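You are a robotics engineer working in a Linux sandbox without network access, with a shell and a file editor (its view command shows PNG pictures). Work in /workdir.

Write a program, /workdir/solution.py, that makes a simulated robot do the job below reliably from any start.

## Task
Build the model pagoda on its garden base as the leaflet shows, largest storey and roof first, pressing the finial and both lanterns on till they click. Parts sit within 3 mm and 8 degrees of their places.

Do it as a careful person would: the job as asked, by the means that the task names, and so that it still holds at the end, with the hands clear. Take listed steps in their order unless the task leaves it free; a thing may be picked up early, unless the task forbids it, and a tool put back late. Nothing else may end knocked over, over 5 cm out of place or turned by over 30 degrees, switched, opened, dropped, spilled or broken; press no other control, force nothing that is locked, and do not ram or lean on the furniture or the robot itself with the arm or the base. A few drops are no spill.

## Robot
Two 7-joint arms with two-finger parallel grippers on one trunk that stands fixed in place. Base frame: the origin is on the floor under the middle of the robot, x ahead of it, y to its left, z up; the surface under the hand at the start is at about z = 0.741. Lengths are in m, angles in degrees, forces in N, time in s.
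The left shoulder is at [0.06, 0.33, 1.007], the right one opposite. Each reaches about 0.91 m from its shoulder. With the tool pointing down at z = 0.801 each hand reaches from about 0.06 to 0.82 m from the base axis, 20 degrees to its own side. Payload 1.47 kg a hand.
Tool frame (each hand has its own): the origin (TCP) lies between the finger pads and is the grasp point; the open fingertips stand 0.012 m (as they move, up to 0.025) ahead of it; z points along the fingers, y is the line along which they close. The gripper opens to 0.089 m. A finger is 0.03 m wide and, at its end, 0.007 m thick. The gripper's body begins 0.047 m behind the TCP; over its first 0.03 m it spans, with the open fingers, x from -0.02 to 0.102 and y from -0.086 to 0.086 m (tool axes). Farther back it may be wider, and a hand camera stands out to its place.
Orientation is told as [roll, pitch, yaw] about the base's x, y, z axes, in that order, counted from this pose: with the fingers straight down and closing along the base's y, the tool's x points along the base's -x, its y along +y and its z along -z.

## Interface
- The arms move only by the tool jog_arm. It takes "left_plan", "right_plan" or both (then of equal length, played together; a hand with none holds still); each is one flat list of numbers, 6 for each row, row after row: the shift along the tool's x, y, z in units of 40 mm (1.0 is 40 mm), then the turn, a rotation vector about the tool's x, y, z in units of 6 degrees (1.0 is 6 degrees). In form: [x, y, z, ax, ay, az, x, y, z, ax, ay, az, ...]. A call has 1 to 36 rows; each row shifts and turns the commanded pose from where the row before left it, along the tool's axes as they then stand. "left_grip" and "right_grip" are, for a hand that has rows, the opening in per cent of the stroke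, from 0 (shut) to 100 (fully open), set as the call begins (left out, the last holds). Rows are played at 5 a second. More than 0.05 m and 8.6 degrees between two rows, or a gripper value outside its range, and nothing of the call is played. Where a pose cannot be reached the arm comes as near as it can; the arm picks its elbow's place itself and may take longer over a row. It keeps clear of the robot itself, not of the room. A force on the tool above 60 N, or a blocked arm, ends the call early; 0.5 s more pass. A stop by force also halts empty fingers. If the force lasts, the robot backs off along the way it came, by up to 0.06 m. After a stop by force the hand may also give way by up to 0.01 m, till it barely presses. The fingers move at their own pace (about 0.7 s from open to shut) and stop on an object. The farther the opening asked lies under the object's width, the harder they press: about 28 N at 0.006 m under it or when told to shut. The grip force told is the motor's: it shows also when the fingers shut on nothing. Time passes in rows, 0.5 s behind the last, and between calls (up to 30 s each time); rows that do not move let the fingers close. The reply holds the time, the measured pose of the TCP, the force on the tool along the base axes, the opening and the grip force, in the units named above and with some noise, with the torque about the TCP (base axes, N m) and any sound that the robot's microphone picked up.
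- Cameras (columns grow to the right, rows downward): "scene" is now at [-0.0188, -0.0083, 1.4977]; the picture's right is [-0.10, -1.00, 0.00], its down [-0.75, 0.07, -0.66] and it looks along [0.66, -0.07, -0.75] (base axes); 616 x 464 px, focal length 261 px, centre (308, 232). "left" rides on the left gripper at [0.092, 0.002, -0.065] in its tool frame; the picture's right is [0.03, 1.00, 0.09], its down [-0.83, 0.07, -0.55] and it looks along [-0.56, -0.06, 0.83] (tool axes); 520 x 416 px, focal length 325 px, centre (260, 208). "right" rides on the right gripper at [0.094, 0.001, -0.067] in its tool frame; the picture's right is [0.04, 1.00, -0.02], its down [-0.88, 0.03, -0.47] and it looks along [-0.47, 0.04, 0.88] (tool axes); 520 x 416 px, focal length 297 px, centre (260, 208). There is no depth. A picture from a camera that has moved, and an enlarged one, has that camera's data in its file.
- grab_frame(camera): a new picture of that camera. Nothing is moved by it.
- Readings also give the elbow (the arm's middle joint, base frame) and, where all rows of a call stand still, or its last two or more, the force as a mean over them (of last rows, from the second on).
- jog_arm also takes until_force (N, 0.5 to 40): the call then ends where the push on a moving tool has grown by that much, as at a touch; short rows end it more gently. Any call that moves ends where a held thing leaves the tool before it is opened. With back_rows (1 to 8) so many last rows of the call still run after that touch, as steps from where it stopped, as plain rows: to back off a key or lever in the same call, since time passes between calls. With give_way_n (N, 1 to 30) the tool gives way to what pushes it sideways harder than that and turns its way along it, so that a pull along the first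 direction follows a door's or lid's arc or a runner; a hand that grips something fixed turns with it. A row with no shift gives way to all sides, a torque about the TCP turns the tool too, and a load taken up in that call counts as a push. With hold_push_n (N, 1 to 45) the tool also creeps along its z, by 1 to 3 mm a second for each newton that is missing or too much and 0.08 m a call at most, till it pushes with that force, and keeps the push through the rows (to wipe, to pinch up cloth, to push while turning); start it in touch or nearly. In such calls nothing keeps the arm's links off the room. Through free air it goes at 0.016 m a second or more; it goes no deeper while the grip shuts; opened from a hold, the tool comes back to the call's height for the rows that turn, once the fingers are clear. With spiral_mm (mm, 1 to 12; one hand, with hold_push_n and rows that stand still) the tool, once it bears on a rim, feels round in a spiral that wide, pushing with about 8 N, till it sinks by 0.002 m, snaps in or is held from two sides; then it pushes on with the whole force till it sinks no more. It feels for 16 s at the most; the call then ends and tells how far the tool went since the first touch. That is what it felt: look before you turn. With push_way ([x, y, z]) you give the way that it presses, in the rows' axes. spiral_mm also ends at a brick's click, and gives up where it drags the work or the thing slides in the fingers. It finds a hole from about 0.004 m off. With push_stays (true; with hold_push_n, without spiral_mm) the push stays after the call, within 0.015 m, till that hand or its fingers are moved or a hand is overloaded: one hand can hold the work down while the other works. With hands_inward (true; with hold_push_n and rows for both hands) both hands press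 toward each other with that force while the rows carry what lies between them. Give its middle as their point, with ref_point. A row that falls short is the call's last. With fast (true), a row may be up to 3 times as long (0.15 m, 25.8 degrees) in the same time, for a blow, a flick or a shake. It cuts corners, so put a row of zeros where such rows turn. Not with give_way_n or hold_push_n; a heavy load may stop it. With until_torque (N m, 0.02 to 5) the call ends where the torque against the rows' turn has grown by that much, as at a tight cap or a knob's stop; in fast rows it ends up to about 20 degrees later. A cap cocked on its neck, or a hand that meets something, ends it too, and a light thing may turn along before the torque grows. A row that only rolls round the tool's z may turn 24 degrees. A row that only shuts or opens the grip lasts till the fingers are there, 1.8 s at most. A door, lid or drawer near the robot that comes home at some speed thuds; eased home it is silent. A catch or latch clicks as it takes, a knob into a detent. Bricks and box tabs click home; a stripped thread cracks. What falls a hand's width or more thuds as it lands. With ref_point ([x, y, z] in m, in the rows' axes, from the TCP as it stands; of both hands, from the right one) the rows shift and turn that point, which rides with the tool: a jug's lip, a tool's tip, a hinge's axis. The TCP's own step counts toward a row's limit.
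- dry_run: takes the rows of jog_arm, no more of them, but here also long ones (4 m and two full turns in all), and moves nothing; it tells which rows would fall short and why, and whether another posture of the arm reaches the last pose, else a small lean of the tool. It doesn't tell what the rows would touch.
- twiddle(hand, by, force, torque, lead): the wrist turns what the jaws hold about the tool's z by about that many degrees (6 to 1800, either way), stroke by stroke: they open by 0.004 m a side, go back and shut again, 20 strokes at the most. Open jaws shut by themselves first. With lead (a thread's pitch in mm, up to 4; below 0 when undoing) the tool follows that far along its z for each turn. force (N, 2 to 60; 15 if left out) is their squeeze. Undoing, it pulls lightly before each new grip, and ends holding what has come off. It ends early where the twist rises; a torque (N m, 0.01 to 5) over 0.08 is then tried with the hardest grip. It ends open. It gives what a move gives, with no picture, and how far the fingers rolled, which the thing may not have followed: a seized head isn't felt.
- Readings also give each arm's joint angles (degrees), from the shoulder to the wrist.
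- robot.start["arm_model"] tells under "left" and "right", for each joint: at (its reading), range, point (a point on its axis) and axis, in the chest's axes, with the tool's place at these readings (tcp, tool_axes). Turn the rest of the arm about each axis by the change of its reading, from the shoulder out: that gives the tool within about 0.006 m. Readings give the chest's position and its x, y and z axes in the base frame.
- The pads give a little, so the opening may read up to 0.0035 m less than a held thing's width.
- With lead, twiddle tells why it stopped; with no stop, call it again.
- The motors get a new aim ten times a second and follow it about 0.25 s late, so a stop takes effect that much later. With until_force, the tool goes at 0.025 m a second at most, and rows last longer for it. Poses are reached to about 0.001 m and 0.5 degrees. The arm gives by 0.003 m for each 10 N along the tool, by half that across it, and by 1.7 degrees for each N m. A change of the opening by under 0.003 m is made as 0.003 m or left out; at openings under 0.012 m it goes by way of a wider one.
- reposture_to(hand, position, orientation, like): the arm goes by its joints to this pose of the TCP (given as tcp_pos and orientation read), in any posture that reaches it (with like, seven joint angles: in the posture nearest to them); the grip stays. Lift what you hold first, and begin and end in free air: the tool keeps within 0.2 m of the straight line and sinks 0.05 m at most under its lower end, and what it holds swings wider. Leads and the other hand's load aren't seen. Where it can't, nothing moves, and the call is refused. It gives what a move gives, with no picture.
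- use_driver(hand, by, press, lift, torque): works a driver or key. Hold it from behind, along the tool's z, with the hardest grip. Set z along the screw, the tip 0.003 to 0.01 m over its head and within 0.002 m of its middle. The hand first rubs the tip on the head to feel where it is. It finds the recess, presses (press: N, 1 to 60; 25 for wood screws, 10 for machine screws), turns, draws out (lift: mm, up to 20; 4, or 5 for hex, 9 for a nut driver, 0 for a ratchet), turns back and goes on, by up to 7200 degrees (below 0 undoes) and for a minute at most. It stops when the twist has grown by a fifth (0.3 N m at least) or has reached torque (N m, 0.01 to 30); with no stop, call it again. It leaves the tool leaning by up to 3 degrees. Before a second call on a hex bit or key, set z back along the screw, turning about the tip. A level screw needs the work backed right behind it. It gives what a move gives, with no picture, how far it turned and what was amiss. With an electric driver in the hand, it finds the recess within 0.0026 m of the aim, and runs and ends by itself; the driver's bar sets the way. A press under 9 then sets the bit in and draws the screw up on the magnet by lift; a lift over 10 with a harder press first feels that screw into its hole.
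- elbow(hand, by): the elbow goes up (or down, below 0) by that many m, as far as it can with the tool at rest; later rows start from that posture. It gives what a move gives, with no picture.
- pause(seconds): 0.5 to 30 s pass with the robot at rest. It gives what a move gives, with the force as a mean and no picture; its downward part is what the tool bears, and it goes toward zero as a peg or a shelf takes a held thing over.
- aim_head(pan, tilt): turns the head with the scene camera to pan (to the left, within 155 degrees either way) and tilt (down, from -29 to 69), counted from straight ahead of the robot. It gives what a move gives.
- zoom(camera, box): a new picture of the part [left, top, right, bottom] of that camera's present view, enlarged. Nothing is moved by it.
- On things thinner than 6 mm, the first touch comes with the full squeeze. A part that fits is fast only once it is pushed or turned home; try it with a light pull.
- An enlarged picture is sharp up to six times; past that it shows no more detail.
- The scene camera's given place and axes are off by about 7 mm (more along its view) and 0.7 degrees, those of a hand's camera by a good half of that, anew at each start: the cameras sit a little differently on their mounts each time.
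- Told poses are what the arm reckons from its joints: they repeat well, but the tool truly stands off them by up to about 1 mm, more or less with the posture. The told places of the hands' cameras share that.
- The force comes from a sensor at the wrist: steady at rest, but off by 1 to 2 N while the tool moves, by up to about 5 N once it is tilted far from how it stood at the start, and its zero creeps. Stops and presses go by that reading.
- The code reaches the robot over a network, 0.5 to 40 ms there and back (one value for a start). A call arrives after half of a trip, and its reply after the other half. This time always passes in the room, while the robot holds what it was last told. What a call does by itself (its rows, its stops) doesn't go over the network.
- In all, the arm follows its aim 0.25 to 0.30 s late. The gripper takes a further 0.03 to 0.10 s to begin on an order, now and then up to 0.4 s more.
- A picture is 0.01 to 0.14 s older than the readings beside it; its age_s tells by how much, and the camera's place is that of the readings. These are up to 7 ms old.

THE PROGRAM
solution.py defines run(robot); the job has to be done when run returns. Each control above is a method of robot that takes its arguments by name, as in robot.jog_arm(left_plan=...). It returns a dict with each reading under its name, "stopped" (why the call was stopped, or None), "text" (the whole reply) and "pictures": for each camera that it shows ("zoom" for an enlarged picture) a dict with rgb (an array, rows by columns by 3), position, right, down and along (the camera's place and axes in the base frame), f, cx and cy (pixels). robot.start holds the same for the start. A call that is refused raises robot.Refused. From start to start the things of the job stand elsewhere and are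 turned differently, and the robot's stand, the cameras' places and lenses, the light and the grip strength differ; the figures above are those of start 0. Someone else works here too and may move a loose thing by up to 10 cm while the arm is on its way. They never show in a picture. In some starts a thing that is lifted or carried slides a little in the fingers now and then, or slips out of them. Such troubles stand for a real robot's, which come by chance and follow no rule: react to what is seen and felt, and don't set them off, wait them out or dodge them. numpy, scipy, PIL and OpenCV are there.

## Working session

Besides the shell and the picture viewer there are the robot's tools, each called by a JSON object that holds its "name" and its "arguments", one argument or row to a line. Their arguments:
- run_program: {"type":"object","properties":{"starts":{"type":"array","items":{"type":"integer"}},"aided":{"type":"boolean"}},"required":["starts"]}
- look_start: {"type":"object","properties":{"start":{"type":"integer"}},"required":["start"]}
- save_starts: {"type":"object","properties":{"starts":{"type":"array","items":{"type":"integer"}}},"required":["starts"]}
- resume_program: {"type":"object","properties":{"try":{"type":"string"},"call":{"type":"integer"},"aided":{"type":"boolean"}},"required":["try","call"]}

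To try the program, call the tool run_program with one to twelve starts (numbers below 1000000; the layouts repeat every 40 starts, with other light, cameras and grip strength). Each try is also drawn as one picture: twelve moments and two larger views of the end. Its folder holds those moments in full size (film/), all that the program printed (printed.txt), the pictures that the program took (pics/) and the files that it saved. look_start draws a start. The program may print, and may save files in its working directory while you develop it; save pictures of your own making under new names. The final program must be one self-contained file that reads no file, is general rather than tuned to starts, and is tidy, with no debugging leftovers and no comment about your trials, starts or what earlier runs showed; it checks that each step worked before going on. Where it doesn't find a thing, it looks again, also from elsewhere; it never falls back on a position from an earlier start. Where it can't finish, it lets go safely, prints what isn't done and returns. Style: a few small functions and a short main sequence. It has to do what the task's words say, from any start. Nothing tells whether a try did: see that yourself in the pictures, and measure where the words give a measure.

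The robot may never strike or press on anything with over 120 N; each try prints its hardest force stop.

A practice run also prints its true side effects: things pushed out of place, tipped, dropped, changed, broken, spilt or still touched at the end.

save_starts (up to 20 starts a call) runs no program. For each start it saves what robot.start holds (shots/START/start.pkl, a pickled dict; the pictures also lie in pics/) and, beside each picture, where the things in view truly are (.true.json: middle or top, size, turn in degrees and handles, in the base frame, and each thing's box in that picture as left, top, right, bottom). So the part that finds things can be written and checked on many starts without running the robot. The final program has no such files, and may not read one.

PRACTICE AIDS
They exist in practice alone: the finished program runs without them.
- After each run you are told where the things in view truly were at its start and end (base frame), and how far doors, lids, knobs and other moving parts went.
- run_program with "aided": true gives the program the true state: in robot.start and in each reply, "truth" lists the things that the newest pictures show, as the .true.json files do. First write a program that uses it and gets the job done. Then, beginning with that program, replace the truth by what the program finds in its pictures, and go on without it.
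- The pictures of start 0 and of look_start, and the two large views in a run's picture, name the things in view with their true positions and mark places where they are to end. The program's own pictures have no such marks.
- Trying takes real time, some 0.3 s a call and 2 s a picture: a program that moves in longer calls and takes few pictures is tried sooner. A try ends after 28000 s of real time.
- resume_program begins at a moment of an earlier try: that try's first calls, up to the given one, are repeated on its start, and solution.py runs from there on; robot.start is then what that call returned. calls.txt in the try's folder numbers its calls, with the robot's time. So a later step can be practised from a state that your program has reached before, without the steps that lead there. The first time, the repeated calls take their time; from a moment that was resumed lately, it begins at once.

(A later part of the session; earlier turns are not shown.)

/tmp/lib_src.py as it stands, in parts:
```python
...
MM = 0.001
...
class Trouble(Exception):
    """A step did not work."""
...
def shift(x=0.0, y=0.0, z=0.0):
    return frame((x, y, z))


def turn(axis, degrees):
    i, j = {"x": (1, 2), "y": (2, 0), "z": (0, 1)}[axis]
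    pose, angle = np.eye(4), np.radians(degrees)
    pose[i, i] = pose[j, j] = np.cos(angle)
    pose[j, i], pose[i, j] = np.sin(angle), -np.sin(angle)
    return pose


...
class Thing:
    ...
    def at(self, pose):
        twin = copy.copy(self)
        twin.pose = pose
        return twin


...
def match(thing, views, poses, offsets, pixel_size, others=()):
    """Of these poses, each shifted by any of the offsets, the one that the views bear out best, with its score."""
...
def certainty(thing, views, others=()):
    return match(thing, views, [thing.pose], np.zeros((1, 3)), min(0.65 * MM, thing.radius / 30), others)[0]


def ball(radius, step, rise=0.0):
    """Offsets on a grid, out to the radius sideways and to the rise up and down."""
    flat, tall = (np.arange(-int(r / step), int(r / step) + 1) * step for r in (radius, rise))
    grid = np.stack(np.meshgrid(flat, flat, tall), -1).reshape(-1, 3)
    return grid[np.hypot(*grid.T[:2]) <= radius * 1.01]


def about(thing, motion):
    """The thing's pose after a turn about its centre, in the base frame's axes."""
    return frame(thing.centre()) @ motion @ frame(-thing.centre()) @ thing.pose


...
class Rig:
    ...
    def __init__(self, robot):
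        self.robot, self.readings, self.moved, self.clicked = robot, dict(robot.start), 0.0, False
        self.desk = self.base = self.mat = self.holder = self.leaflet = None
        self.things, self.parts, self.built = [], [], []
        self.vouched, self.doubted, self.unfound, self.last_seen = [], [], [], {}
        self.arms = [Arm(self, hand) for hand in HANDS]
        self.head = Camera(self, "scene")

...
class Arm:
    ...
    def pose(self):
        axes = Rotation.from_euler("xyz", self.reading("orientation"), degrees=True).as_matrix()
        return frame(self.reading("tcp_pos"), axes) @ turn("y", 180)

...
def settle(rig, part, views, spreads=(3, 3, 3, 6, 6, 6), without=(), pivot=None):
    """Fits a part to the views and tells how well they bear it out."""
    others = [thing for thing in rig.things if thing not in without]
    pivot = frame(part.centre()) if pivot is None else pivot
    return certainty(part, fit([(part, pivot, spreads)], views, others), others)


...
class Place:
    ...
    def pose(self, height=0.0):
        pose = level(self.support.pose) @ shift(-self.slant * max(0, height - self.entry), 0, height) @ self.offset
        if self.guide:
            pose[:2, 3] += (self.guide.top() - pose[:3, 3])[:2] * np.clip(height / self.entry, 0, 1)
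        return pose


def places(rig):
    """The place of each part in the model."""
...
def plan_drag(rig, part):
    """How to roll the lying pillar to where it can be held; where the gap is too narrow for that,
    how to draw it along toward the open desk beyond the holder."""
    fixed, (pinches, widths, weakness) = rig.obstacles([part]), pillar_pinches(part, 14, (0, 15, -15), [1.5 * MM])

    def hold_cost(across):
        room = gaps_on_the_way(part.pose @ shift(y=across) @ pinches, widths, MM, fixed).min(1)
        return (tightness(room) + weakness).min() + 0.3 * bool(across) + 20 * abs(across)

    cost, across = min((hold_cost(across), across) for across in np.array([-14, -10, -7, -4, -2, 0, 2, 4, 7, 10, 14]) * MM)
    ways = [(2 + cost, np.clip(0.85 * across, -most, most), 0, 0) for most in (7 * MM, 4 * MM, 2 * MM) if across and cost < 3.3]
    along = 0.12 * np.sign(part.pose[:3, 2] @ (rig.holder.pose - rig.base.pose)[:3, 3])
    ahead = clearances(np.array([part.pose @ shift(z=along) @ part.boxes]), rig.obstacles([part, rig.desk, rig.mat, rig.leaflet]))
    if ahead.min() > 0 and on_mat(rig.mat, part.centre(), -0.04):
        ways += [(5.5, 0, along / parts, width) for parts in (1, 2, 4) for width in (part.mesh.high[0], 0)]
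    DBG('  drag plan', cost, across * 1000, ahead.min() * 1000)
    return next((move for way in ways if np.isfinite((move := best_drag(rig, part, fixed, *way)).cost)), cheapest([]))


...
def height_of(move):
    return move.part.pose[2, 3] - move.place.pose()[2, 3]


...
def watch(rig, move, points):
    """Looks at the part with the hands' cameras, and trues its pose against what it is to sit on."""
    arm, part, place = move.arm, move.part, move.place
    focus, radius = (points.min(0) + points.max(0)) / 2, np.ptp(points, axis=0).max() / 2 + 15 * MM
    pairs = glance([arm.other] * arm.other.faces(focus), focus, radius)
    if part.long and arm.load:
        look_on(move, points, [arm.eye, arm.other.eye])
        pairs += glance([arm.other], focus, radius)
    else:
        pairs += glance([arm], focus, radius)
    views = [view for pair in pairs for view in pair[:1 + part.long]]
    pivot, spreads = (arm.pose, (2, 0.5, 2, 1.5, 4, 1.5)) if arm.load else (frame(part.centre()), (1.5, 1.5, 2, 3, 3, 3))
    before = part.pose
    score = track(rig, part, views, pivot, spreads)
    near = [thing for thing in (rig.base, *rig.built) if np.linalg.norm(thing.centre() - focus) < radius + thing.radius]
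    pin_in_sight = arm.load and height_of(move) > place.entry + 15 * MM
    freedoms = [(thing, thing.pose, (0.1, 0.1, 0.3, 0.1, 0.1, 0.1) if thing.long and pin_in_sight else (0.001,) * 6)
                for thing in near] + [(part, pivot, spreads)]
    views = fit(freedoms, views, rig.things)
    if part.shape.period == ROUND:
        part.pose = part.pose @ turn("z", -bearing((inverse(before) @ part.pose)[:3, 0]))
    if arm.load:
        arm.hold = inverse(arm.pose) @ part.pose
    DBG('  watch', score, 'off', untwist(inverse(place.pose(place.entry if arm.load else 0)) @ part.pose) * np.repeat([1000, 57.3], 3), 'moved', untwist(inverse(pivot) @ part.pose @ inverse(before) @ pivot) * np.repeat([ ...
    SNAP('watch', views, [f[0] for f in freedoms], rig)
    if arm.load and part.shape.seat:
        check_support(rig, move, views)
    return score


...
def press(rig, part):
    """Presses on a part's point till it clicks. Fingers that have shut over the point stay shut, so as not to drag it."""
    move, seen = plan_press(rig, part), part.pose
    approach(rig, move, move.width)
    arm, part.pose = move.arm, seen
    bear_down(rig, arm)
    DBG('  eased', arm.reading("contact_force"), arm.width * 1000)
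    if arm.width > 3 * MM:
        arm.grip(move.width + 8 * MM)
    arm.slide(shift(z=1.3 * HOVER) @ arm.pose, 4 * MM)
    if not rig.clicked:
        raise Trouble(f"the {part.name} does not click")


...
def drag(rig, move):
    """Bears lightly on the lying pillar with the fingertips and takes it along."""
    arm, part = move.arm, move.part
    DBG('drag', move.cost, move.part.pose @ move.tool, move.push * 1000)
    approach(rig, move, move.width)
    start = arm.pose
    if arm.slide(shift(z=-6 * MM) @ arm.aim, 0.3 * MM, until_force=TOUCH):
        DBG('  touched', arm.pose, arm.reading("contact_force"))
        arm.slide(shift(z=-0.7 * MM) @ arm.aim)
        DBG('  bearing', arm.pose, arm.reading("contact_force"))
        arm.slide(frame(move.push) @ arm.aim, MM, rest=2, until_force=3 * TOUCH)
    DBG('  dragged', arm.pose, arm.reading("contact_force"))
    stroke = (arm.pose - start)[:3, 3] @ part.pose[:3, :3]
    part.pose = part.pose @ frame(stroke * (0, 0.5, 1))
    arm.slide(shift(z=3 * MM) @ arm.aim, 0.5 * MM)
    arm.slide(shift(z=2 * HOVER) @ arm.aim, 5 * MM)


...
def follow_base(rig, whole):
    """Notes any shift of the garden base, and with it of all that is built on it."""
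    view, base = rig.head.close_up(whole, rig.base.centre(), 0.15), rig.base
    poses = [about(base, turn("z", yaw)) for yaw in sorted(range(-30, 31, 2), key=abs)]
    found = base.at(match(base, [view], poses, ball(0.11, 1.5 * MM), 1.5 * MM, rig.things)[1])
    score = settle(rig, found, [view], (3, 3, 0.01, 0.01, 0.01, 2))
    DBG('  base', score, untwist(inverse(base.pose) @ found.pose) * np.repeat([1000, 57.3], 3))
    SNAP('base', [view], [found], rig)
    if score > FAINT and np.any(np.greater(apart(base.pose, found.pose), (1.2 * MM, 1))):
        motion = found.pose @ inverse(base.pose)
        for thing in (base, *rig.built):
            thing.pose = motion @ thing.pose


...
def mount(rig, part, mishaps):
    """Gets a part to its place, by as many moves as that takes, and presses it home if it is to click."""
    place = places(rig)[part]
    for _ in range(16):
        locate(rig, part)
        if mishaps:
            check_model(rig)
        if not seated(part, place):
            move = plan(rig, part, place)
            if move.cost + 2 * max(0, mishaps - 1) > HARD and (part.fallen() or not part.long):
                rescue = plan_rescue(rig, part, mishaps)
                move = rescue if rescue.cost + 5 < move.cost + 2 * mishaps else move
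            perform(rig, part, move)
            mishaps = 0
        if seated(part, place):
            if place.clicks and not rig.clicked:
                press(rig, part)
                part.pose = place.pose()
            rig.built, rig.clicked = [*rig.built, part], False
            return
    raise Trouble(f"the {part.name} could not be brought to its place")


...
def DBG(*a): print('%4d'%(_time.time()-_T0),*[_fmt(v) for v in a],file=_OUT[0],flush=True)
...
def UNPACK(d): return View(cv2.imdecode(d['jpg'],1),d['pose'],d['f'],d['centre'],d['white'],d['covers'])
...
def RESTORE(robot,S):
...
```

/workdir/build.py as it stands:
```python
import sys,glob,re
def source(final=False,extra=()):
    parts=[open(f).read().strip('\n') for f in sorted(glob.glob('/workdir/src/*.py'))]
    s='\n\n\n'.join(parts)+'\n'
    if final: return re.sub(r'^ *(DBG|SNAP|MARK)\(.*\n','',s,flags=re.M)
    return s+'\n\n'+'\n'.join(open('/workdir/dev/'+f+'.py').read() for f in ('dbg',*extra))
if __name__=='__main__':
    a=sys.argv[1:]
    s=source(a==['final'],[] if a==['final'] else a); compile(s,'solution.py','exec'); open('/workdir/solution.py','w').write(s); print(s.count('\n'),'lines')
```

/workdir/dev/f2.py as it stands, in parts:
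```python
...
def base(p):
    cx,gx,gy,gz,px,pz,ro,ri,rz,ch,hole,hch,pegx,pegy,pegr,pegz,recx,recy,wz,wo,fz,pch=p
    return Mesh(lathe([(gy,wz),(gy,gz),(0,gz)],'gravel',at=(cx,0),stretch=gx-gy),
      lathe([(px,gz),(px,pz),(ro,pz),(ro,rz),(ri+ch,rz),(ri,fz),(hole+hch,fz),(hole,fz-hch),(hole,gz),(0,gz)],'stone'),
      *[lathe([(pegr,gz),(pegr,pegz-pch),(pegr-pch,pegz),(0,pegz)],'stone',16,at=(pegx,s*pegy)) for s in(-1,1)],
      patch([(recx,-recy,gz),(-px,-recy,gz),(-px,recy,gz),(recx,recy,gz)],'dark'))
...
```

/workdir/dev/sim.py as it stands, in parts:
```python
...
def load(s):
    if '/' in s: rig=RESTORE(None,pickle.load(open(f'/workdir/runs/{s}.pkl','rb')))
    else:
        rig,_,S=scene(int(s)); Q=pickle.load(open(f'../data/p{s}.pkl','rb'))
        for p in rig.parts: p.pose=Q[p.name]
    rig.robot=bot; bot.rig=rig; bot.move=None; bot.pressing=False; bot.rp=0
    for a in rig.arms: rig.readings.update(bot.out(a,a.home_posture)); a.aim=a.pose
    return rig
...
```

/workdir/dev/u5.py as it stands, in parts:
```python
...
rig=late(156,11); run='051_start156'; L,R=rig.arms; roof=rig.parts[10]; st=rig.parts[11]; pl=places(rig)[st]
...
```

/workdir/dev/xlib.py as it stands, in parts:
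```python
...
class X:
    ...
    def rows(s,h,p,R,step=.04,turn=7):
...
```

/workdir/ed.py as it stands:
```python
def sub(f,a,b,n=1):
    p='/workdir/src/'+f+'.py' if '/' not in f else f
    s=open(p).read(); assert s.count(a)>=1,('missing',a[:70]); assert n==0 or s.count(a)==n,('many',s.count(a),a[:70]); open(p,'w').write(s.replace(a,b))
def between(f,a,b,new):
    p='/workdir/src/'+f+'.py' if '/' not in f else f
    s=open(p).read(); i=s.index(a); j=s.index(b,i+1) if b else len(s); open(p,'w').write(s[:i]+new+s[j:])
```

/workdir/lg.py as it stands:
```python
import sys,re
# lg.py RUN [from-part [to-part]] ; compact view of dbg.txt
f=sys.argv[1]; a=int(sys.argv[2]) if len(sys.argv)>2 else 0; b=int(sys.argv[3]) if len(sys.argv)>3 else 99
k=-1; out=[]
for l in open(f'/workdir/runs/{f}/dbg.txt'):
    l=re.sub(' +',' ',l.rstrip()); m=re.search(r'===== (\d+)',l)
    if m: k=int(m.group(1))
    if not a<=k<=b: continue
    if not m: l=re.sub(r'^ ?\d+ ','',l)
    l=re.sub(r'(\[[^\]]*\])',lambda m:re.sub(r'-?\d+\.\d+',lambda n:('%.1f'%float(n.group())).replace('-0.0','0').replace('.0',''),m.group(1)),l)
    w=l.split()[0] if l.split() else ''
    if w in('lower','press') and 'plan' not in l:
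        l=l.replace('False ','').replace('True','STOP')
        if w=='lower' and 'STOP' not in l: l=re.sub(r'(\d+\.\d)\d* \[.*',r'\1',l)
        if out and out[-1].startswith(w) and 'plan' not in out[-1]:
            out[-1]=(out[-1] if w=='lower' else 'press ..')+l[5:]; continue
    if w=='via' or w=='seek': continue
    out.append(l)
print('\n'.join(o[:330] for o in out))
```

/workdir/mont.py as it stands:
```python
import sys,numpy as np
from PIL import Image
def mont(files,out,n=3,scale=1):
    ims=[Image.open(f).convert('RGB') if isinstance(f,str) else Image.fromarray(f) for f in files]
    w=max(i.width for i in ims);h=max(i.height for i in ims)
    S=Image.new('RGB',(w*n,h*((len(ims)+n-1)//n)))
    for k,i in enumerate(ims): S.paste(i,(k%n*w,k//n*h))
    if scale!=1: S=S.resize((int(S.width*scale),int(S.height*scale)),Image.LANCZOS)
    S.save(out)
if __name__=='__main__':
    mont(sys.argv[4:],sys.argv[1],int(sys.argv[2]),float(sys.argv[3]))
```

```bash
cd /workdir && for s in 161 162; do grep -A7 'TEST drag' runs/054_start$s/dbg.txt | grep -e touched -e bearing -e dragged -e down | cut -c1-150; done; python3 lg.py 054_start158 6 6 | grep -v -e carried | cut -c1-230
```

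```text
2503   down [-0.03 -0.16 0.28 0.00 -0.74 1.34]
2508   touched <722.6 -166.2 766.9 y95.2 t175.0> [-0.80 0.60 0.60]
2509   bearing <723.0 -166.1 767.0 y95.2 t174.9> [-0.90 0.50 1.80]
2527   dragged <717.3 -106.1 765.7 y95.2 t175.0> [-0.60 0.40 0.10]
2570   down [-0.00 -0.28 0.18 -1.75 0.86 0.68]
2575   touched <722.3 -149.3 767.2 y95.3 t174.7> [-0.70 1.30 1.30]
2577   bearing <722.9 -149.4 766.6 y95.3 t174.6> [-0.40 0.60 3.00]
2021   down [0.52 -0.02 -0.19 -1.75 -2.15 2.28]
2026   touched <801.8 -155.4 772.9 y94.3 t159.9> [0.30 0.30 0.80]
2027   bearing <801.8 -155.4 772.8 y94.3 t159.8> [-0.40 -0.10 1.70]
2044   dragged <796.8 -95.0 772.2 y94.3 t159.9> [0.40 -0.10 -0.30]
2081   down [0.13 -2.01 1.93 -1.74 3.02 -4.40]
 927 ===== 6 roof 2 call 459 t 582.200
inspect roof 2 0.656 <487.1 190.6 747.2 y5.8 t0.0>
plan roof 2 1.017 [1 1] [1 1]
move roof 2 left 1.017 tool <0.0 0.0 34.8 y0.0 t180.0> to <604.0 3.8 840.4 y3.9 t0.0>
hover 0.463 <487.1 190.4 747.2 y5.8 t0.0> <486.9 190.8 816.9 y5.8 t179.8>
down [0 0.2 -0.1 0 4 -0.8]
gripped 46.633 46.300 16.4000 [0.1 0.1 0.6]
watch 0.574 off [-0.7 -0.1 25.3 -0.4 0.1 0.2] moved [-0.2 0.3 0.1 -0.1 -0.2 -0.1] support [0.4 0.1 0.4 0.3]
watch 0.569 off [-0.4 0.2 4.8 0.1 0 0.2] moved [-0.1 -0.1 0.2 0 0.1 0] support [0.3 0.1 0.4 0.1]
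mishap the storey 2 is not to be seen under the roof 2 46.300 <603.6 4.0 851.1 y4.1 t0.1>
TROUBLE the storey 2 is not to be seen under the roof 2
inspect roof 2 0.635 <487.1 190.8 747.1 y6.0 t0.1>
base 0.321 [1.6 0.7 0 0 0 3.7]
presence scene left lantern 0.441
presence scene right lantern 0.217
presence scene stair 0.421
presence scene storey 2 0.468
plan roof 2 1.023 [1 1] [1 1]
move roof 2 left 1.023 tool <0.0 0.0 34.8 y0.0 t180.0> to <605.6 4.7 840.4 y7.7 t0.0>
hover 0.469 <486.9 190.6 747.4 y5.9 t0.1> <486.9 190.6 817.3 y5.9 t179.7>
down [0.3 -0.1 -0.1 3.4 0.3 0.4]
gripped 46.633 46.300 17.1000 [0.2 0 0.6]
watch 0.559 off [0.5 -0.3 24.2 -0.3 -0.1 0] moved [0.8 0.1 0.9 -0.1 -0.1 0] support [0.3 0.1 0.3 0.3]
watch 0.580 off [-1.5 0 5.6 0.2 0 0] moved [-1.3 -0.1 -0.6 0 -0.1 0] support [0.3 0.1 0.3 0.1]
watch 0.575 off [-0.2 -0.3 4.5 0.2 0 0] moved [0 0.3 0.3 0 0.1 0] support [0.2 0.1 0.3 0.1]
lower [-0.6 -0.6] 4.2 [1.1 0.1] 5.5 [-0.4 0.4] 4.6 [-0.7 -0.7] 4.0
watch 0.566 off [0.2 1.2 8.7 -0.3 0.1 0] moved [0.3 0.4 -0.2 0 0 0] support [0.2 0.1 0.3 0.1]
watch 0.589 off [-0.5 1.4 4.6 0.3 0.1 0] moved [-0.6 -0.2 0 0 0 0] support [0.2 0.1 0.3 0.1]
lower [-0.5 0.4] 4.7 [2.2 0.2] 6.0 [0 0.8] 5.0 [-0.6 0.3] 4.7 [-0.6 0.2] 4.2 [-1.3 -0.4] 4.0 [1.6 -0.9] 5.8
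watch 0.578 off [1.3 -0.6 8.5 0.2 0.1 0] moved [0.4 0 -0.3 0 0 0] support [0.3 0.1 0.3 0.2]
watch 0.565 off [-1.6 0.4 5.6 -0.5 -0.1 0.2] moved [-1.2 -0.4 -0.9 -0.2 -0.2 -0.2] support [0.3 0.1 0.3 0.1]
watch 0.576 off [1 0.2 3.9 -0.3 -0.3 0.1] moved [0.9 0.2 0.9 0.3 0.2 0.1] support [0.2 0.1 0.3 0.1]
lower [-1 -0.1] 4.2 [2.5 0.6] 6.2 [1.5 0.8] 6.1 [-0.2 0.7] 5.2 [-0.1 2] 6.0 [-1.2 0.2] 3.9 [-1.4 0.4] 3.6 [-1 -1.1] 4.7 [-0.6 -1.9] 4.9 [1.8 -1.4] 6.2
mishap the roof 2 does not go in 46.300 <607.2 4.0 853.9 y7.7 t0.4>
TROUBLE the roof 2 does not go in
inspect roof 2 0.652 <482.7 190.7 747.2 y6.1 t0.1>
base 0.343 [-2.7 1.2 0 0 0 -0.5]
presence scene left lantern 0.273
presence scene right lantern 0.416
presence scene stair 0.441
presence scene storey 2 0.483
plan roof 2 1.024 [1 1] [1 1]
move roof 2 left 1.024 tool <0.0 0.0 34.8 y0.0 t180.0> to <602.7 5.6 840.4 y7.2 t0.0>
hover 0.473 <483.1 190.5 747.2 y6.1 t0.1> <482.6 190.7 817.3 y6.1 t179.8>
down [-0.1 0.3 0.2 -2 -2.6 1.2]
gripped 46.633 46.300 17.2000 [0 0 0]
watch 0.562 off [-1.8 0.3 24.7 0 0.1 -0.2] moved [-2.2 -0.1 0.1 -0.1 -0.2 0.1] support [0.3 0.1 0.3 0.3]
watch 0.587 off [-1.4 -0.7 5.4 -0.1 0.4 -0.2] moved [-1.4 0.8 -0.4 -0.2 -0.3 -0.1] support [0.3 0.1 0.3 0.1]
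watch 0.578 off [1 0.5 5.5 0 0.2 -0.2] moved [0.4 -0.1 -0.3 0.1 0.2 0.1] support [0.3 0.1 0.3 0.1]
lower [0.4 -0.3] 5.3 [0.5 0] 5.5 [0 0.6] 5.2 [-0.5 0.1] 0.4
watch 0.618 off [0.2 -0.1 -0.2 -0.1 0.4 0.2] moved [0.7 0.1 -0.2 -0.5 0.1 -0.1] support [0.3 0.1 0.3 0.3]
```

```bash
cd /workdir && awk '$1>=1990 && $1<=2130' runs/054_start158/dbg.txt | grep -v -e carried -e ' press \[' -e seek | cut -c1-220; ls runs/054_start158 | grep jpg | tr '\n' ' ' | sed 's/.jpg//g'
```

```text
1993    !! 1082 jog_arm [[heard thud]] stopped in row 6 (left hand): the held thing left the tool; the commanded pose is now the measured one
1993 mishap the left arm was stopped while carrying the roof 4: stopped in row 6 (left hand): the held thing left the tool; the commanded pose is now the measured one 21.100 <541.8 150.4 1024.2 y-91.5 t152.0>
1996 TROUBLE the left arm was stopped while carrying the roof 4: stopped in row 6 (left hand): the held thing left the tool; the commanded pose is now the measured one 
2017 survey [roof 4] missing []
2029 inspect roof 4 0.654 <504.5 184.4 747.2 y18.8 t0.1> 
2034   base 0.326 [1.71 -0.14 0.00 -0.00 -0.00 4.10]
2035   presence scene left lantern 0.212
2035   presence scene right lantern 0.196
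2036   presence scene stair 0.412
2036   presence scene storey 4 0.440
2045 inspect right lantern 0.500 <526.3 -48.2 759.7 y27.7 t0.2> 
2045 TROUBLE the right lantern is no longer in its place 
2053 inspect right lantern 0.496 <526.5 -48.4 759.7 y33.5 t0.2> 
2058   base 0.423 [-1.63 0.32 -0.00 0.00 0.00 -4.14]
2058   presence scene left lantern 0.442
2059   presence scene stair 0.432
2059   presence scene storey 4 0.425
2060   press plan 0 [345 0 10] 0.579
2066   hover 0.352 <526.6 -48.4 760.1 y33.5 t0.1> <522.5 -47.6 846.7 y-14.8 t169.9>
2068   down [0.07 0.45 0.50 0.42 1.38 -3.63]
2121   eased [-0.50 0.10 0.50] 5.500
2123 TROUBLE the right lantern does not click 
s001_survey_finial s002_inspect_leftlantern s003_hover_leftlantern s004_watch_leftlantern s005_watch_leftlantern s006_watch_leftlantern s007_hover_leftlantern s008_inspect_rightlantern s009_hover_rightlantern s010_watch_rightlantern s011_watch_rightlantern s012_watch_rightlantern s013_hover_rightlantern s014_inspect_stair s015_hover_stair s016_watch_stair s017_watch_stair s018_watch_stair s019_watch_stair s020_inspect_storey1 s021_hover_storey1 s022_watch_storey1 s023_watch_storey1 s024_watch_storey1 s025_inspect_roof1 s026_hover_roof1 s027_watch_roof1 s028_watch_roof1 s029_watch_roof1 s030_inspect_storey2 s031_hover_storey2 s032_watch_storey2 s033_watch_storey2 s034_watch_storey2 s035_inspect_roof2 s036_hover_roof2 s037_watch_roof2 s038_watch_roof2 s039_inspect_roof2 s040_base_gardenbase s041_presence_leftlantern s042_presence_rightlantern s043_presence_stair s044_presence_storey2 s045_hover_roof2 s046_watch_roof2 s047_watch_roof2 s048_watch_roof2 s049_watch_roof2 s050_watch_roof2 s051_watch_roof2 s052_watch_roof2 s053_watch_roof2 s054_inspect_roof2 s055_base_gardenbase s056_presence_leftlantern s057_presence_rightlantern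 s058_presence_stair s059_presence_storey2 s060_hover_roof2 s061_watch_roof2 s062_watch_roof2 s063_watch_roof2 s064_watch_roof2 s065_inspect_storey3 s066_hover_storey3 s067_watch_storey3 s068_watch_storey3 s069_watch_storey3 s070_inspect_roof3 s071_hover_roof3 s072_watch_roof3 s073_watch_roof3 s074_inspect_roof3 s075_base_gardenbase s076_presence_leftlantern s077_presence_rightlantern s078_presence_stair s079_presence_storey3 s080_hover_roof3 s081_watch_roof3 s082_watch_roof3 s083_watch_roof3 s084_inspect_storey4 s085_hover_storey4 s086_survey_finial s087_inspect_storey4 s088_base_gardenbase s089_presence_leftlantern s090_presence_rightlantern s091_presence_stair s092_presence_roof3 s093_hover_storey4 s094_watch_storey4 s095_watch_storey4 s096_watch_storey4 s097_inspect_roof4 s098_hover_roof4 s099_inspect_roof4 s100_survey_finial s101_inspect_roof4 s102_base_gardenbase s103_presence_leftlantern s104_presence_rightlantern s105_presence_stair s106_presence_storey4 s107_hover_roof4 s108_survey_finial s109_inspect_roof4 s110_base_gardenbase s111_presence_leftlantern s112_presence_rightlantern s113_presence_stair s114_presence_storey4 s115_presence_ringedspire s116_inspect_rightlantern s117_presence_ringedspire s118_inspect_rightlantern s119_base_gardenbase s120_presence_leftlantern s121_presence_stair s122_presence_storey4 s123_hover_rightlantern s124_presence_ringedspire s125_inspect_rightlantern s126_base_gardenbase s127_presence_leftlantern s128_presence_stair s129_presence_storey4 s130_hover_rightlantern s131_presence_ringedspire s132_inspect_rightlantern s133_base_gardenbase s134_presence_leftlantern s135_presence_stair s136_presence_storey4 s137_hover_rightlantern s138_watch_rightlantern s139_watch_rightlantern s140_watch_rightlantern s141_watch_rightlantern s142_hover_rightlantern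 s143_inspect_rightlantern s144_base_gardenbase s145_presence_leftlantern s146_presence_stair s147_presence_storey4 s148_hover_rightlantern s149_inspect_rightlantern s150_base_gardenbase s151_presence_leftlantern s152_presence_stair s153_presence_storey4 s154_hover_rightlantern s155_inspect_rightlantern s156_base_gardenbase s157_presence_leftlantern s158_presence_stair s159_presence_storey4 s160_hover_rightlantern 
```

```bash
cd /workdir && cat > dev/q2.py <<'EOF'
import cv2,glob,numpy as np,sys
A=[cv2.imread(glob.glob(f'/workdir/runs/{sys.argv[1]}/{k}*.jpg')[0]) for k in sys.argv[2:]]
W=1240; rows=[];cur=[]
for a in A:
    if sum(c.shape[1] for c in cur)+a.shape[1]>W and cur: rows.append(cur); cur=[]
    cur.append(a if a.shape[1]<=W else cv2.resize(a,None,fx=W/a.shape[1],fy=W/a.shape[1],interpolation=cv2.INTER_AREA))
rows.append(cur); out=[]
for r in rows:
    h=max(a.shape[0] for a in r); im=np.zeros((h,W,3),np.uint8); x=0
    for a in r: im[:a.shape[0],x:x+a.shape[1]]=a; x+=a.shape[1]
    out.append(im)
cv2.imwrite('/workdir/pics/q2.png',np.vstack(out))
EOF
python3 dev/q2.py 054_start158 s040 s119 s038; sed -n '/^def certainty/,/^def /p' src/c_v*.py; cat src/c_vmatch.py | sed -n '/^def match/,$p'
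```

```text
def certainty(thing, views, others=()):
    return match(thing, views, [thing.pose], np.zeros((1, 3)), min(0.65 * MM, thing.radius / 30), others)[0]


def ball(radius, step, rise=0.0):
def match(thing, views, poses, offsets, pixel_size, others=()):
    """Of these poses, each shifted by any of the offsets, the one that the views bear out best, with its score."""
    centre, colours = apply(poses[0], thing.middle), sorted(set(thing.mesh.colours) - {"any"})
    half = int(1.5 * (thing.radius + np.linalg.norm(offsets, axis=1).max()) / pixel_size) + 8
    strides = np.array([1, 2 * half + 1]) * (WAYS + len(colours))
    sums, counts = np.zeros((len(poses), 6, len(offsets))), np.zeros((len(poses), 6, 1))
    for view in views:
        if view.inside(view.project(apply(poses[0], thing.mesh.points))).mean() > 0.15:
            crop = view.crop(centre, pixel_size, half)
            table = evidence(crop, colours, thing.shape.colour).ravel()
            covers = covers_of(crop, thing.at(poses[0]), others)
            moves, back = np.unique(np.round(crop.project(centre + offsets) - half) @ strides, return_inverse=True)
            for k, pose in enumerate(poses):
                spots = template(crop, thing.at(pose), covers, colours)
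                spots = spots[view.inside((spots[:, :2] - crop.centre) * view.f / crop.f + view.centre)]
                places = (np.round(spots[:, :2]) @ strides + spots[:, 2])[:, None] + moves
                kinds = np.float32(spots[:, 3] == np.arange(6)[:, None])
                sums[k] += (kinds @ table.take(places.astype(int), mode="clip"))[:, back]
                counts[k] += kinds.sum(1, keepdims=True)
    shares, weights = (sums + 0.6) / (counts + 4), np.sqrt(counts[:, :4] + 4)
    edges = np.exp((np.log(shares[:, :4]) * weights).sum(1) / weights.sum(1))
    scores = edges * np.sqrt(shares[:, 4] * (1 - 0.95 * shares[:, 5] ** 2))
    k, j = np.unravel_index(scores.argmax(), scores.shape)
    MARK(edges[k, j], shares[k, 4, j], shares[k, 5, j])
    return scores[k, j], frame(offsets[j]) @ poses[k]


def certainty(thing, views, others=()):
    return match(thing, views, [thing.pose], np.zeros((1, 3)), min(0.65 * MM, thing.radius / 30), others)[0]


def ball(radius, step, rise=0.0):
    """Offsets on a grid, out to the radius sideways and to the rise up and down."""
    flat, tall = (np.arange(-int(r / step), int(r / step) + 1) * step for r in (radius, rise))
    grid = np.stack(np.meshgrid(flat, flat, tall), -1).reshape(-1, 3)
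    return grid[np.hypot(*grid.T[:2]) <= radius * 1.01]


def about(thing, motion):
    """The thing's pose after a turn about its centre, in the base frame's axes."""
    return frame(thing.centre()) @ motion @ frame(-thing.centre()) @ thing.pose
```

View /workdir/pics/q2.png

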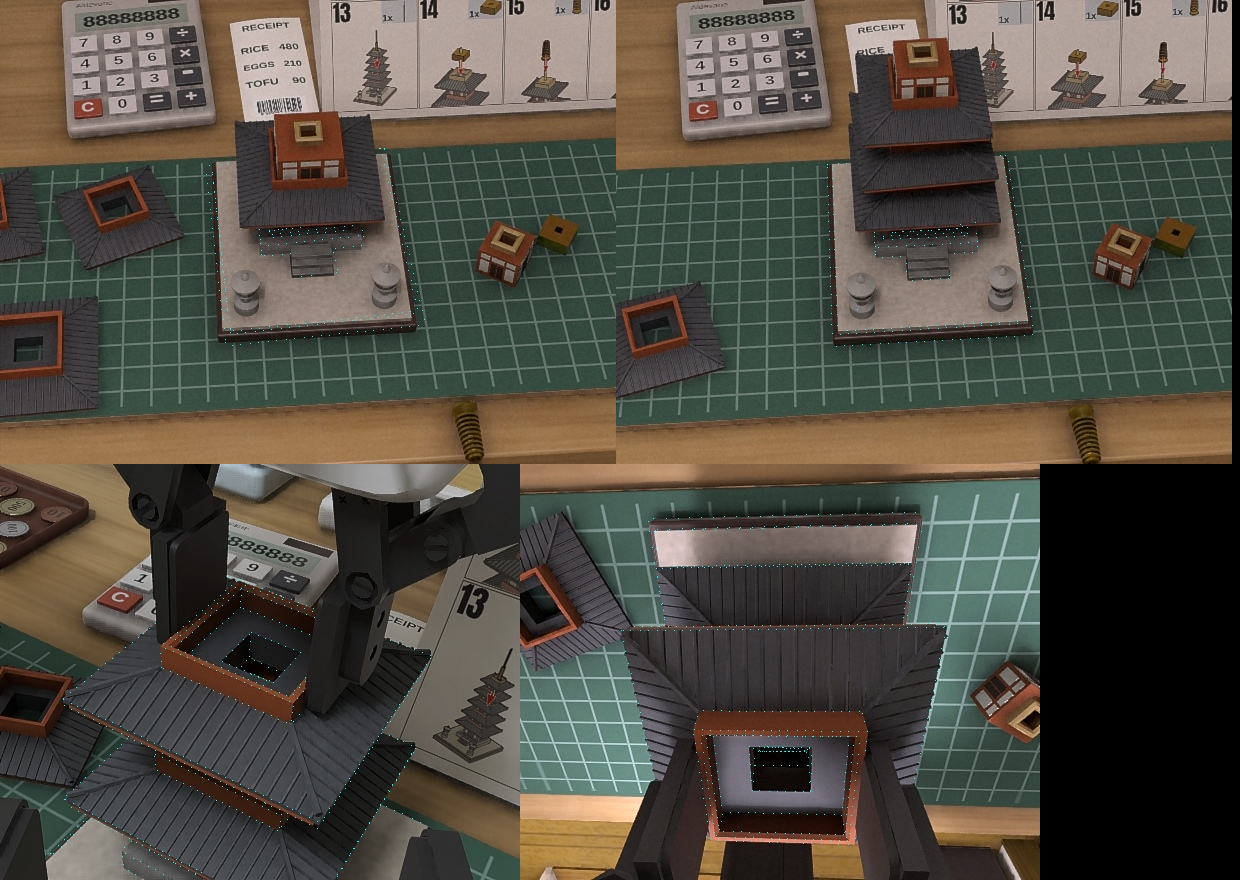

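```bash
cd /workdir && grep -n -B2 -A3 "not to be seen under" bak/src_15/j_act.py; cat dev/u5.py | head -30; cat > dev/q7.py <<'EOF'
from lib import *
import collections,re
S=collections.defaultdict(list)
for run in sys.argv[1:]:
  for f in sorted(glob.glob(f'/workdir/runs/{run}*/s*_watch_*.pkl')):
    name=f.split('_watch_')[1][:-4]
    if not re.match('roof|storey|spire',name): continue
    D=pickle.load(open(f,'rb'))
    try: rig=RESTORE(None,D['state'])
    except Exception: continue
    part=next(p for p in rig.parts if p.name.replace(' ','')==name); pl=places(rig)[part]
    h=(part.pose[2,3]-pl.pose()[2,3]-pl.entry)*1000
    if h<2: continue
    V=[UNPACK(v) for v in D['views']]
    S[name.rstrip('12345')+('1' if name=='storey1' else ''),h>15].append((round(certainty(pl.support,V,rig.things),3),f.split('runs/')[1][:18]))
for k,v in sorted(S.items()): v.sort(); print(k,len(v),'med',v[len(v)//2][0],[x[0] for x in v[:6]],v[0][1])
EOF
cd dev; (timeout 560 python3 q7.py 054 047 049 > /tmp/a.txt 2>&1 &  timeout 560 python3 q7.py 045 > /tmp/b.txt 2>&1; wait); cat /tmp/a.txt /tmp/b.txt | sed 's/np.float64//g' | cut -c1-170
```

```text
172-    SNAP('watch', views, [f[0] for f in freedoms], rig)
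173-    if arm.load and part.shape.seat and all(certainty(thing, views, rig.things) < 0.8 * ABSENT for thing in near):
174:        raise Trouble(f"the {place.support.name} is not to be seen under the {part.name}")
175-    return score
176-
177-
from late import *
rig=late(156,11); run='051_start156'; L,R=rig.arms; roof=rig.parts[10]; st=rig.parts[11]; pl=places(rig)[st]
for ns,h in (((1315,1317),pl.entry+HOVER),((1321,1323),pl.entry+pl.gap),((1328,1330),0)):
    st.pose=pl.pose(h); views=[]
    for n in ns:
        c=at_picture(rig,run,n,.03); w=c.whole(); views.append(c.close_up(w,roof.centre(),roof.radius+.015))
    DBG([certainty(t,views,rig.things) for t in rig.parts[8:12]])
st.pose=None; rig.built=rig.built[:10]; rig.forget(roof); views=[]
for n in (1359,1366,1374,1381):
    for a in rig.arms: set_arm(a,a.home)
    views.append(at_picture(rig,run,n).doubled())
search(rig,[roof],views,True); DBG(roof.pose, roof.centre() if roof.pose is not None else 0)
('roof', np.False_) 51 med 0.166 [(0.058), (0.06), (0.06), (0.061), (0.063), (0.068)] 054_start158/s038_
('roof', np.True_) 41 med 0.374 [(0.223), (0.255), (0.256), (0.303), (0.31), (0.313)] 054_start161/s056_
('spireblock', np.False_) 6 med 0.356 [(0.313), (0.341), (0.348), (0.356), (0.366), (0.392)] 054_start161/s136_
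('spireblock', np.True_) 6 med 0.401 [(0.369), (0.373), (0.396), (0.401), (0.426), (0.449)] 054_start161/s135_
('storey', np.False_) 31 med 0.456 [(0.406), (0.407), (0.409), (0.427), (0.431), (0.432)] 054_start162/s064_
('storey', np.True_) 31 med 0.469 [(0.435), (0.439), (0.439), (0.439), (0.44), (0.44)] 054_start161/s080_
('storey1', np.False_) 9 med 0.472 [(0.39), (0.436), (0.437), (0.464), (0.472), (0.501)] 047_start86/s023_w
('storey1', np.True_) 7 med 0.51 [(0.461), (0.462), (0.51), (0.51), (0.529), (0.532)] 047_start86/s022_w
('roof', np.False_) 69 med 0.201 [(0.055), (0.074), (0.077), (0.08), (0.08), (0.083)] 045_start74/s044_w
('roof', np.True_) 54 med 0.403 [(0.14), (0.145), (0.188), (0.195), (0.284), (0.289)] 045_start57/s127_w
('spireblock', np.False_) 7 med 0.352 [(0.325), (0.333), (0.34), (0.352), (0.358), (0.368)] 045_start61/s077_w
('spireblock', np.True_) 7 med 0.406 [(0.369), (0.393), (0.401), (0.406), (0.411), (0.428)] 045_start55/s104_w
('storey', np.False_) 70 med 0.447 [(0.065), (0.081), (0.087), (0.091), (0.095), (0.098)] 045_start74/s161_w
('storey', np.True_) 60 med 0.478 [(0.069), (0.094), (0.097), (0.101), (0.105), (0.105)] 045_start74/s160_w
('storey1', np.False_) 13 med 0.419 [(0.343), (0.356), (0.385), (0.395), (0.402), (0.417)] 045_start55/s028_w
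('storey1', np.True_) 11 med 0.491 [(0.379), (0.407), (0.416), (0.43), (0.467), (0.491)] 045_start55/s027_w
```

```bash
cd /workdir && grep -h -e touched -e bearing -e dragged runs/054_start{161,162,156}/dbg.txt | cut -c1-150; ls runs/054_start161 | grep 'pillar.jpg' | head -8;  grep -h -A6 'move.*ringed\|move spire [lr]' runs/054_start*/dbg.txt runs/045_start*/dbg.txt | grep watch | sed 's/.*support//' | cut -c1-40 | head -20
```

```text
2508   touched <722.6 -166.2 766.9 y95.2 t175.0> [-0.80 0.60 0.60]
2509   bearing <723.0 -166.1 767.0 y95.2 t174.9> [-0.90 0.50 1.80]
2527   dragged <717.3 -106.1 765.7 y95.2 t175.0> [-0.60 0.40 0.10]
2575   touched <722.3 -149.3 767.2 y95.3 t174.7> [-0.70 1.30 1.30]
2577   bearing <722.9 -149.4 766.6 y95.3 t174.6> [-0.40 0.60 3.00]
2595   dragged <716.8 -89.9 764.4 y95.3 t175.2> [-0.90 0.60 0.40]
2026   touched <801.8 -155.4 772.9 y94.3 t159.9> [0.30 0.30 0.80]
2027   bearing <801.8 -155.4 772.8 y94.3 t159.8> [-0.40 -0.10 1.70]
2044   dragged <796.8 -95.0 772.2 y94.3 t159.9> [0.40 -0.10 -0.30]
2142   touched <797.6 -67.3 776.7 y-78.9 t155.3> [0.20 -0.10 0.80]
2143   bearing <797.8 -67.3 776.7 y-78.9 t155.2> [0.10 0.20 2.00]
2148   dragged <786.1 -69.9 774.7 y-78.9 t155.3> [0.30 -0.30 1.90]
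2170   touched <770.8 -93.0 781.9 y-79.4 t155.2> [-0.80 1.00 0.40]
2171   bearing <770.9 -93.0 781.9 y-79.4 t155.1> [-1.40 0.60 1.80]
2177   dragged <758.3 -94.4 779.8 y-79.4 t155.2> [-1.10 1.40 2.00]
s098_inspect_pillar.jpg
s099_hover_pillar.jpg
s103_inspect_pillar.jpg
s104_hover_pillar.jpg
s105_inspect_pillar.jpg
s106_hover_pillar.jpg
s107_inspect_pillar.jpg
s109_inspect_pillar.jpg
 [0.44 0.38] tip [677.91 0.84 1034.73]
 [0.49 0.33] tip [620.16 25.21 1012.44]
 [0.48 0.34] tip [685.40 101.58 1033.13]
 [0.36 0.41] tip [686.25 100.94 1033.45]
 [0.36 0.26] tip [686.25 100.94 1033.45]
 [0.42 0.45] tip [608.95 -161.53 1030.28
 [0.40 0.40] tip [608.95 -161.53 1030.28
 [0.45 0.42] tip [674.15 -46.01 1023.85]
 [0.35 0.32] tip [674.15 -46.01 1023.85]
 [0.63 0.40] tip [638.15 55.39 1023.37]
 [0.56 0.41] tip [638.15 55.39 1023.37]
 [0.38 0.34] tip [633.66 25.83 1029.60]
 [0.36 0.28] tip [633.66 25.83 1029.60]
 [0.44 0.41] tip [644.82 56.79 1020.45]
 [0.42 0.37] tip [644.82 56.79 1020.45]
 [0.47 0.41] tip [672.26 -3.27 1025.56]
 [0.45 0.39] tip [672.26 -3.27 1025.56]
```

```bash
cd /workdir && cat > /tmp/e.py <<'EOF'
from ed import *
sub('j_act','''    pin_in_sight = arm.load and height_of(move) > place.entry + 15 * MM
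    freedoms = [(thing, thing.pose, (0.1, 0.1, 0.3, 0.1, 0.1, 0.1) if thing.long and pin_in_sight else (0.001,) * 6)''','''    held_high = arm.load and height_of(move) > place.entry + 15 * MM
    freedoms = [(thing, thing.pose, (0.1, 0.1, 0.3, 0.1, 0.1, 0.1) if thing.long and held_high else (0.001,) * 6)''')
sub('j_act','''    if arm.load and part.shape.seat:
        check_support''','''    if held_high and part.shape.seat:
        check_support''')
between('k_main','    found = base.at(match(base',"    DBG('  base'",'''    rough = base.at(match(base, [view], poses, ball(0.11, 1.5 * MM), 1.5 * MM, rig.things)[1])
    rivals = [base.at(base.pose)] + [base.at(about(rough, turn("z", yaw))) for yaw in range(-6, 7, 2)]
    score, found = max(((settle(rig, rival, [view], (3, 3, 0.01, 0.01, 0.01, 2)) + 0.03 * (rival is rivals[0]), rival)
                        for rival in rivals), key=first)
''')
sub('j_act','''    if not rig.clicked:
        raise Trouble(f"the {part.name} does not click")
''','''    if not rig.clicked and part not in rig.fastened:
        raise Trouble(f"the {part.name} does not click")
''')
sub('j_act','''    """Presses on a part's point till it clicks. Fingers that have shut over the point stay shut, so as not to drag it."""''','''    """Presses on a part's point till it clicks; one that has clicked before need only stand the firm push.
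    Fingers that have shut over the point stay shut, so as not to drag it."""''')
sub('k_main','''            rig.built, rig.clicked = [*rig.built, part], False
''','''            rig.built, rig.fastened, rig.clicked = [*rig.built, part], rig.fastened + [part] * rig.clicked, False
''')
sub('e_robot','''        self.things, self.parts, self.built = [], [], []
''','''        self.things, self.parts, self.built, self.fastened = [], [], [], []
''')
sub('i_rescue','''for parts in (1, 2, 4) for width in (part.mesh.high[0], 0)]''','''for width in (7.7 * part.mm, 6.4 * part.mm, 0) for parts in (1, 2, 4)]''')
sub('j_act','shift(z=-0.7 * MM) @ arm.aim','shift(z=-MM) @ arm.aim')
EOF
PYTHONPATH=. python3 /tmp/e.py; cat > dev/q8.py <<'EOF'
from lib import *
for f in sorted(glob.glob('/workdir/runs/05*/s*_base_*.pkl')+glob.glob('/workdir/runs/04[5-9]*/s*_base_*.pkl'))[int(sys.argv[1])::2]:
    D=pickle.load(open(f,'rb')); rig=RESTORE(None,D['state']); V=UNPACK(D['views'][0]); rig.head.close_up=lambda *a:V
    print(f.split('runs/')[1][:17],end=' '); follow_base(rig,None)
EOF
cd dev; (timeout 560 python3 q8.py 0 > /tmp/a.txt 2>&1 &  timeout 560 python3 q8.py 1 > /tmp/b.txt 2>&1; wait); cat /tmp/a.txt /tmp/b.txt | sort | tr -d '[]' | awk '{printf "%s %s (%s %s %s); ",substr($1,1,3) substr($1,10),$4,$5,$6,$10}'
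```

```text
04542/s078_ 0.444 (0.90 -0.14 -0.02); 04542/s101_ 0.446 (0.93 -0.13 -0.01); 04547/s076_ 0.427 (0.23 0.07 -0.01); 04547/s082_ 0.417 (0.23 0.06 -0.01); 04547/s088_ 0.407 (0.26 -0.01 -0.05); 04547/s094_ 0.410 (0.25 0.02 -0.03); 04547/s100_ 0.413 (0.23 0.08 0.01); 04555/s076_ 0.473 (-0.08 0.16 -0.04); 04555/s089_ 0.474 (-0.08 0.17 -0.04); 04555/s098_ 0.478 (-0.07 0.20 -0.05); 04555/s118_ 0.479 (-0.10 0.20 -0.05); 04557/s077_ 0.487 (-0.04 -0.12 0.09); 04557/s085_ 0.487 (-0.04 -0.12 0.10); 04557/s095_ 0.485 (-0.07 -0.19 0.05); 04557/s105_ 0.484 (-0.09 -0.12 0.09); 04557/s121_ 0.492 (-0.05 0.18 0.12); 04557/s134_ 0.486 (-0.01 0.51 0.14); 04557/s141_ 0.490 (-0.02 0.51 0.15); 04559/s083_ 0.507 (0.21 -0.08 0.00); 04559/s098_ 0.502 (0.21 -0.08 -0.00); 04562/s066_ 0.484 (0.45 0.95 -0.19); 04562/s102_ 0.495 (0.52 1.03 -0.21); 04562/s108_ 0.494 (0.04 -0.16 -0.00); 04563/s076_ 0.469 (0.90 -0.01 0.04); 04563/s081_ 0.466 (0.90 -0.02 0.04); 04563/s086_ 0.465 (0.91 -0.02 0.04); 04563/s091_ 0.467 (0.91 -0.02 0.04); 04563/s096_ 0.459 (0.91 -0.01 0.04); 04563/s101_ 0.465 (0.90 -0.02 0.04); 04564/s023_ 0.531 (-0.08 -0.11 -0.09); 04564/s057_ 0.473 (0.54 -0.05 -0.04); 04564/s063_ 0.476 (0.53 -0.05 -0.04); 04564/s071_ 0.482 (0.50 -0.02 -0.01); 04564/s078_ 0.483 (0.50 -0.02 -0.02); 04564/s126_ 0.464 (0.54 -0.11 -0.02); 04564/s136_ 0.463 (0.54 -0.10 -0.02); 04571/s062_ 0.526 (-0.01 -0.04 -0.01); 04571/s104_ 0.529 (0.00 -0.03 -0.01); 04574/s051_ 0.461 (0.01 -0.16 -0.09); 04574/s072_ 0.452 (0.01 -0.14 -0.08); 04574/s086_ 0.407 (0.02 -0.19 -0.09); 04574/s094_ 0.408 (0.03 -0.18 -0.10); 04574/s103_ 0.402 (0.01 -0.19 -0.07); 04574/s113_ 0.394 (0.01 -0.06 -0.02); 04574/s125_ 0.367 (0.09 -3.73 0.05); 04574/s133_ 0.390 (0.03 0.34 0.08); 04574/s141_ 0.394 (-0.27 3.66 2.39); 04574/s149_ 0.366 (0.85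 7.02 4.16); 04574/s170_ 0.424 (-0.01 0.17 0.13); 04574/s184_ 0.420 (-0.40 3.99 2.60); 046103/s082 0.457 (1.72 0.10 -0.17); 046103/s106 0.403 (0.91 -3.50 -0.94); 046114/s053 0.447 (0.02 -0.09 0.01); 046114/s102 0.448 (0.04 -0.06 0.01); 04643/s020_ 0.534 (0.16 -0.22 0.04); 04643/s096_ 0.477 (0.23 -0.26 0.01); 04648/s018_ 0.507 (-0.21 -0.12 -0.02); 04648/s025_ 0.515 (-0.21 -0.13 -0.01); 04648/s035_ 0.511 (-0.21 -0.12 -0.02); 04649/s093_ 0.522 (-0.26 0.16 0.08); 04650/s091_ 0.483 (-0.04 -0.06 -0.02); 04653/s091_ 0.466 (0.41 0.18 -0.11); 04654/s017_ 0.541 (-0.29 -0.01 0.03); 04654/s020_ 0.542 (-0.30 -0.01 0.03); 04654/s023_ 0.539 (-0.31 -0.00 0.03); 04654/s026_ 0.543 (-0.29 -0.01 0.03); 04654/s029_ 0.537 (-0.31 -0.01 0.03); 04654/s032_ 0.535 (-0.29 -0.00 0.04); 04687/s079_ 0.429 (0.18 -0.16 -0.03); 04687/s104_ 0.419 (0.18 -0.14 -0.03); 047138/s023 0.526 (0.00 0.08 0.01); 047138/s036 0.518 (0.61 -0.00 0.03); 047138/s077 0.483 (0.91 0.02 0.04); 047138/s121 0.492 (0.93 0.04 0.03); 04786/s090_ 0.474 (0.14 0.23 -0.13); 04788/s080_ 0.428 (0.17 0.03 -0.04); 04788/s085_ 0.427 (0.17 0.03 -0.04); 04788/s090_ 0.430 (0.17 0.03 -0.04); 04788/s095_ 0.432 (0.18 0.03 -0.05); 04788/s100_ 0.429 (0.19 0.03 -0.05); 04794/s015_ 0.524 (0.07 -0.07 -0.07); 04794/s027_ 0.525 (0.07 -0.06 -0.06); 04794/s077_ 0.492 (0.83 0.05 0.07); 04794/s119_ 0.479 (0.83 0.02 0.06); 054156/s054 0.482 (0.05 -0.08 -0.11); 054156/s072 0.490 (0.06 -0.08 -0.11); 054156/s097 0.482 (0.06 -0.08 -0.12); 054156/s113 0.468 (0.07 -0.08 -0.11); 054156/s121 0.482 (0.07 -0.08 -0.12); 054156/s141 0.479 (0.06 -0.09 -0.12); 054158/s040 0.478 (0.19 0.00 0.10); 054158/s055 0.418 (-1.29 -0.63 -3.67); 054158/s075 0.456 (1.48 -1.82 -3.07); 054158/s088 0.441 (-0.05 -0.02 -0.06); 054158/s102 0.456 (-0.06 -0.00 -0.04); 054158/s110 0.472 (-0.06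 -0.02 -0.06); 054158/s119 0.428 (-1.62 0.30 -4.20); 054158/s126 0.449 (-0.01 -0.74 0.14); 054158/s133 0.459 (0.46 -1.20 0.19); 054158/s144 0.539 (3.02 -2.85 -1.09); 054158/s150 0.491 (0.36 -0.70 0.15); 054158/s156 0.522 (0.76 -1.26 0.32); 054161/s007 0.543 (0.16 0.05 -0.01); 054161/s028 0.535 (0.28 0.01 -0.04); 054161/s069 0.385 (1.39 -0.00 0.16); 054161/s110 0.455 (-0.04 0.02 0.00); 054161/s116 0.446 (-2.24 -1.27 -3.07); 054161/s125 0.456 (-0.05 -0.03 0.01); 054161/s149 0.448 (-2.07 -1.28 -3.05); 054162/s032 0.500 (-0.07 0.01 -0.03); 054162/s075 0.466 (-0.09 0.04 -0.03); 054162/s098 0.471 (-0.08 0.05 -0.03); 054162/s126 0.475 (-0.08 0.05 -0.03); 
```

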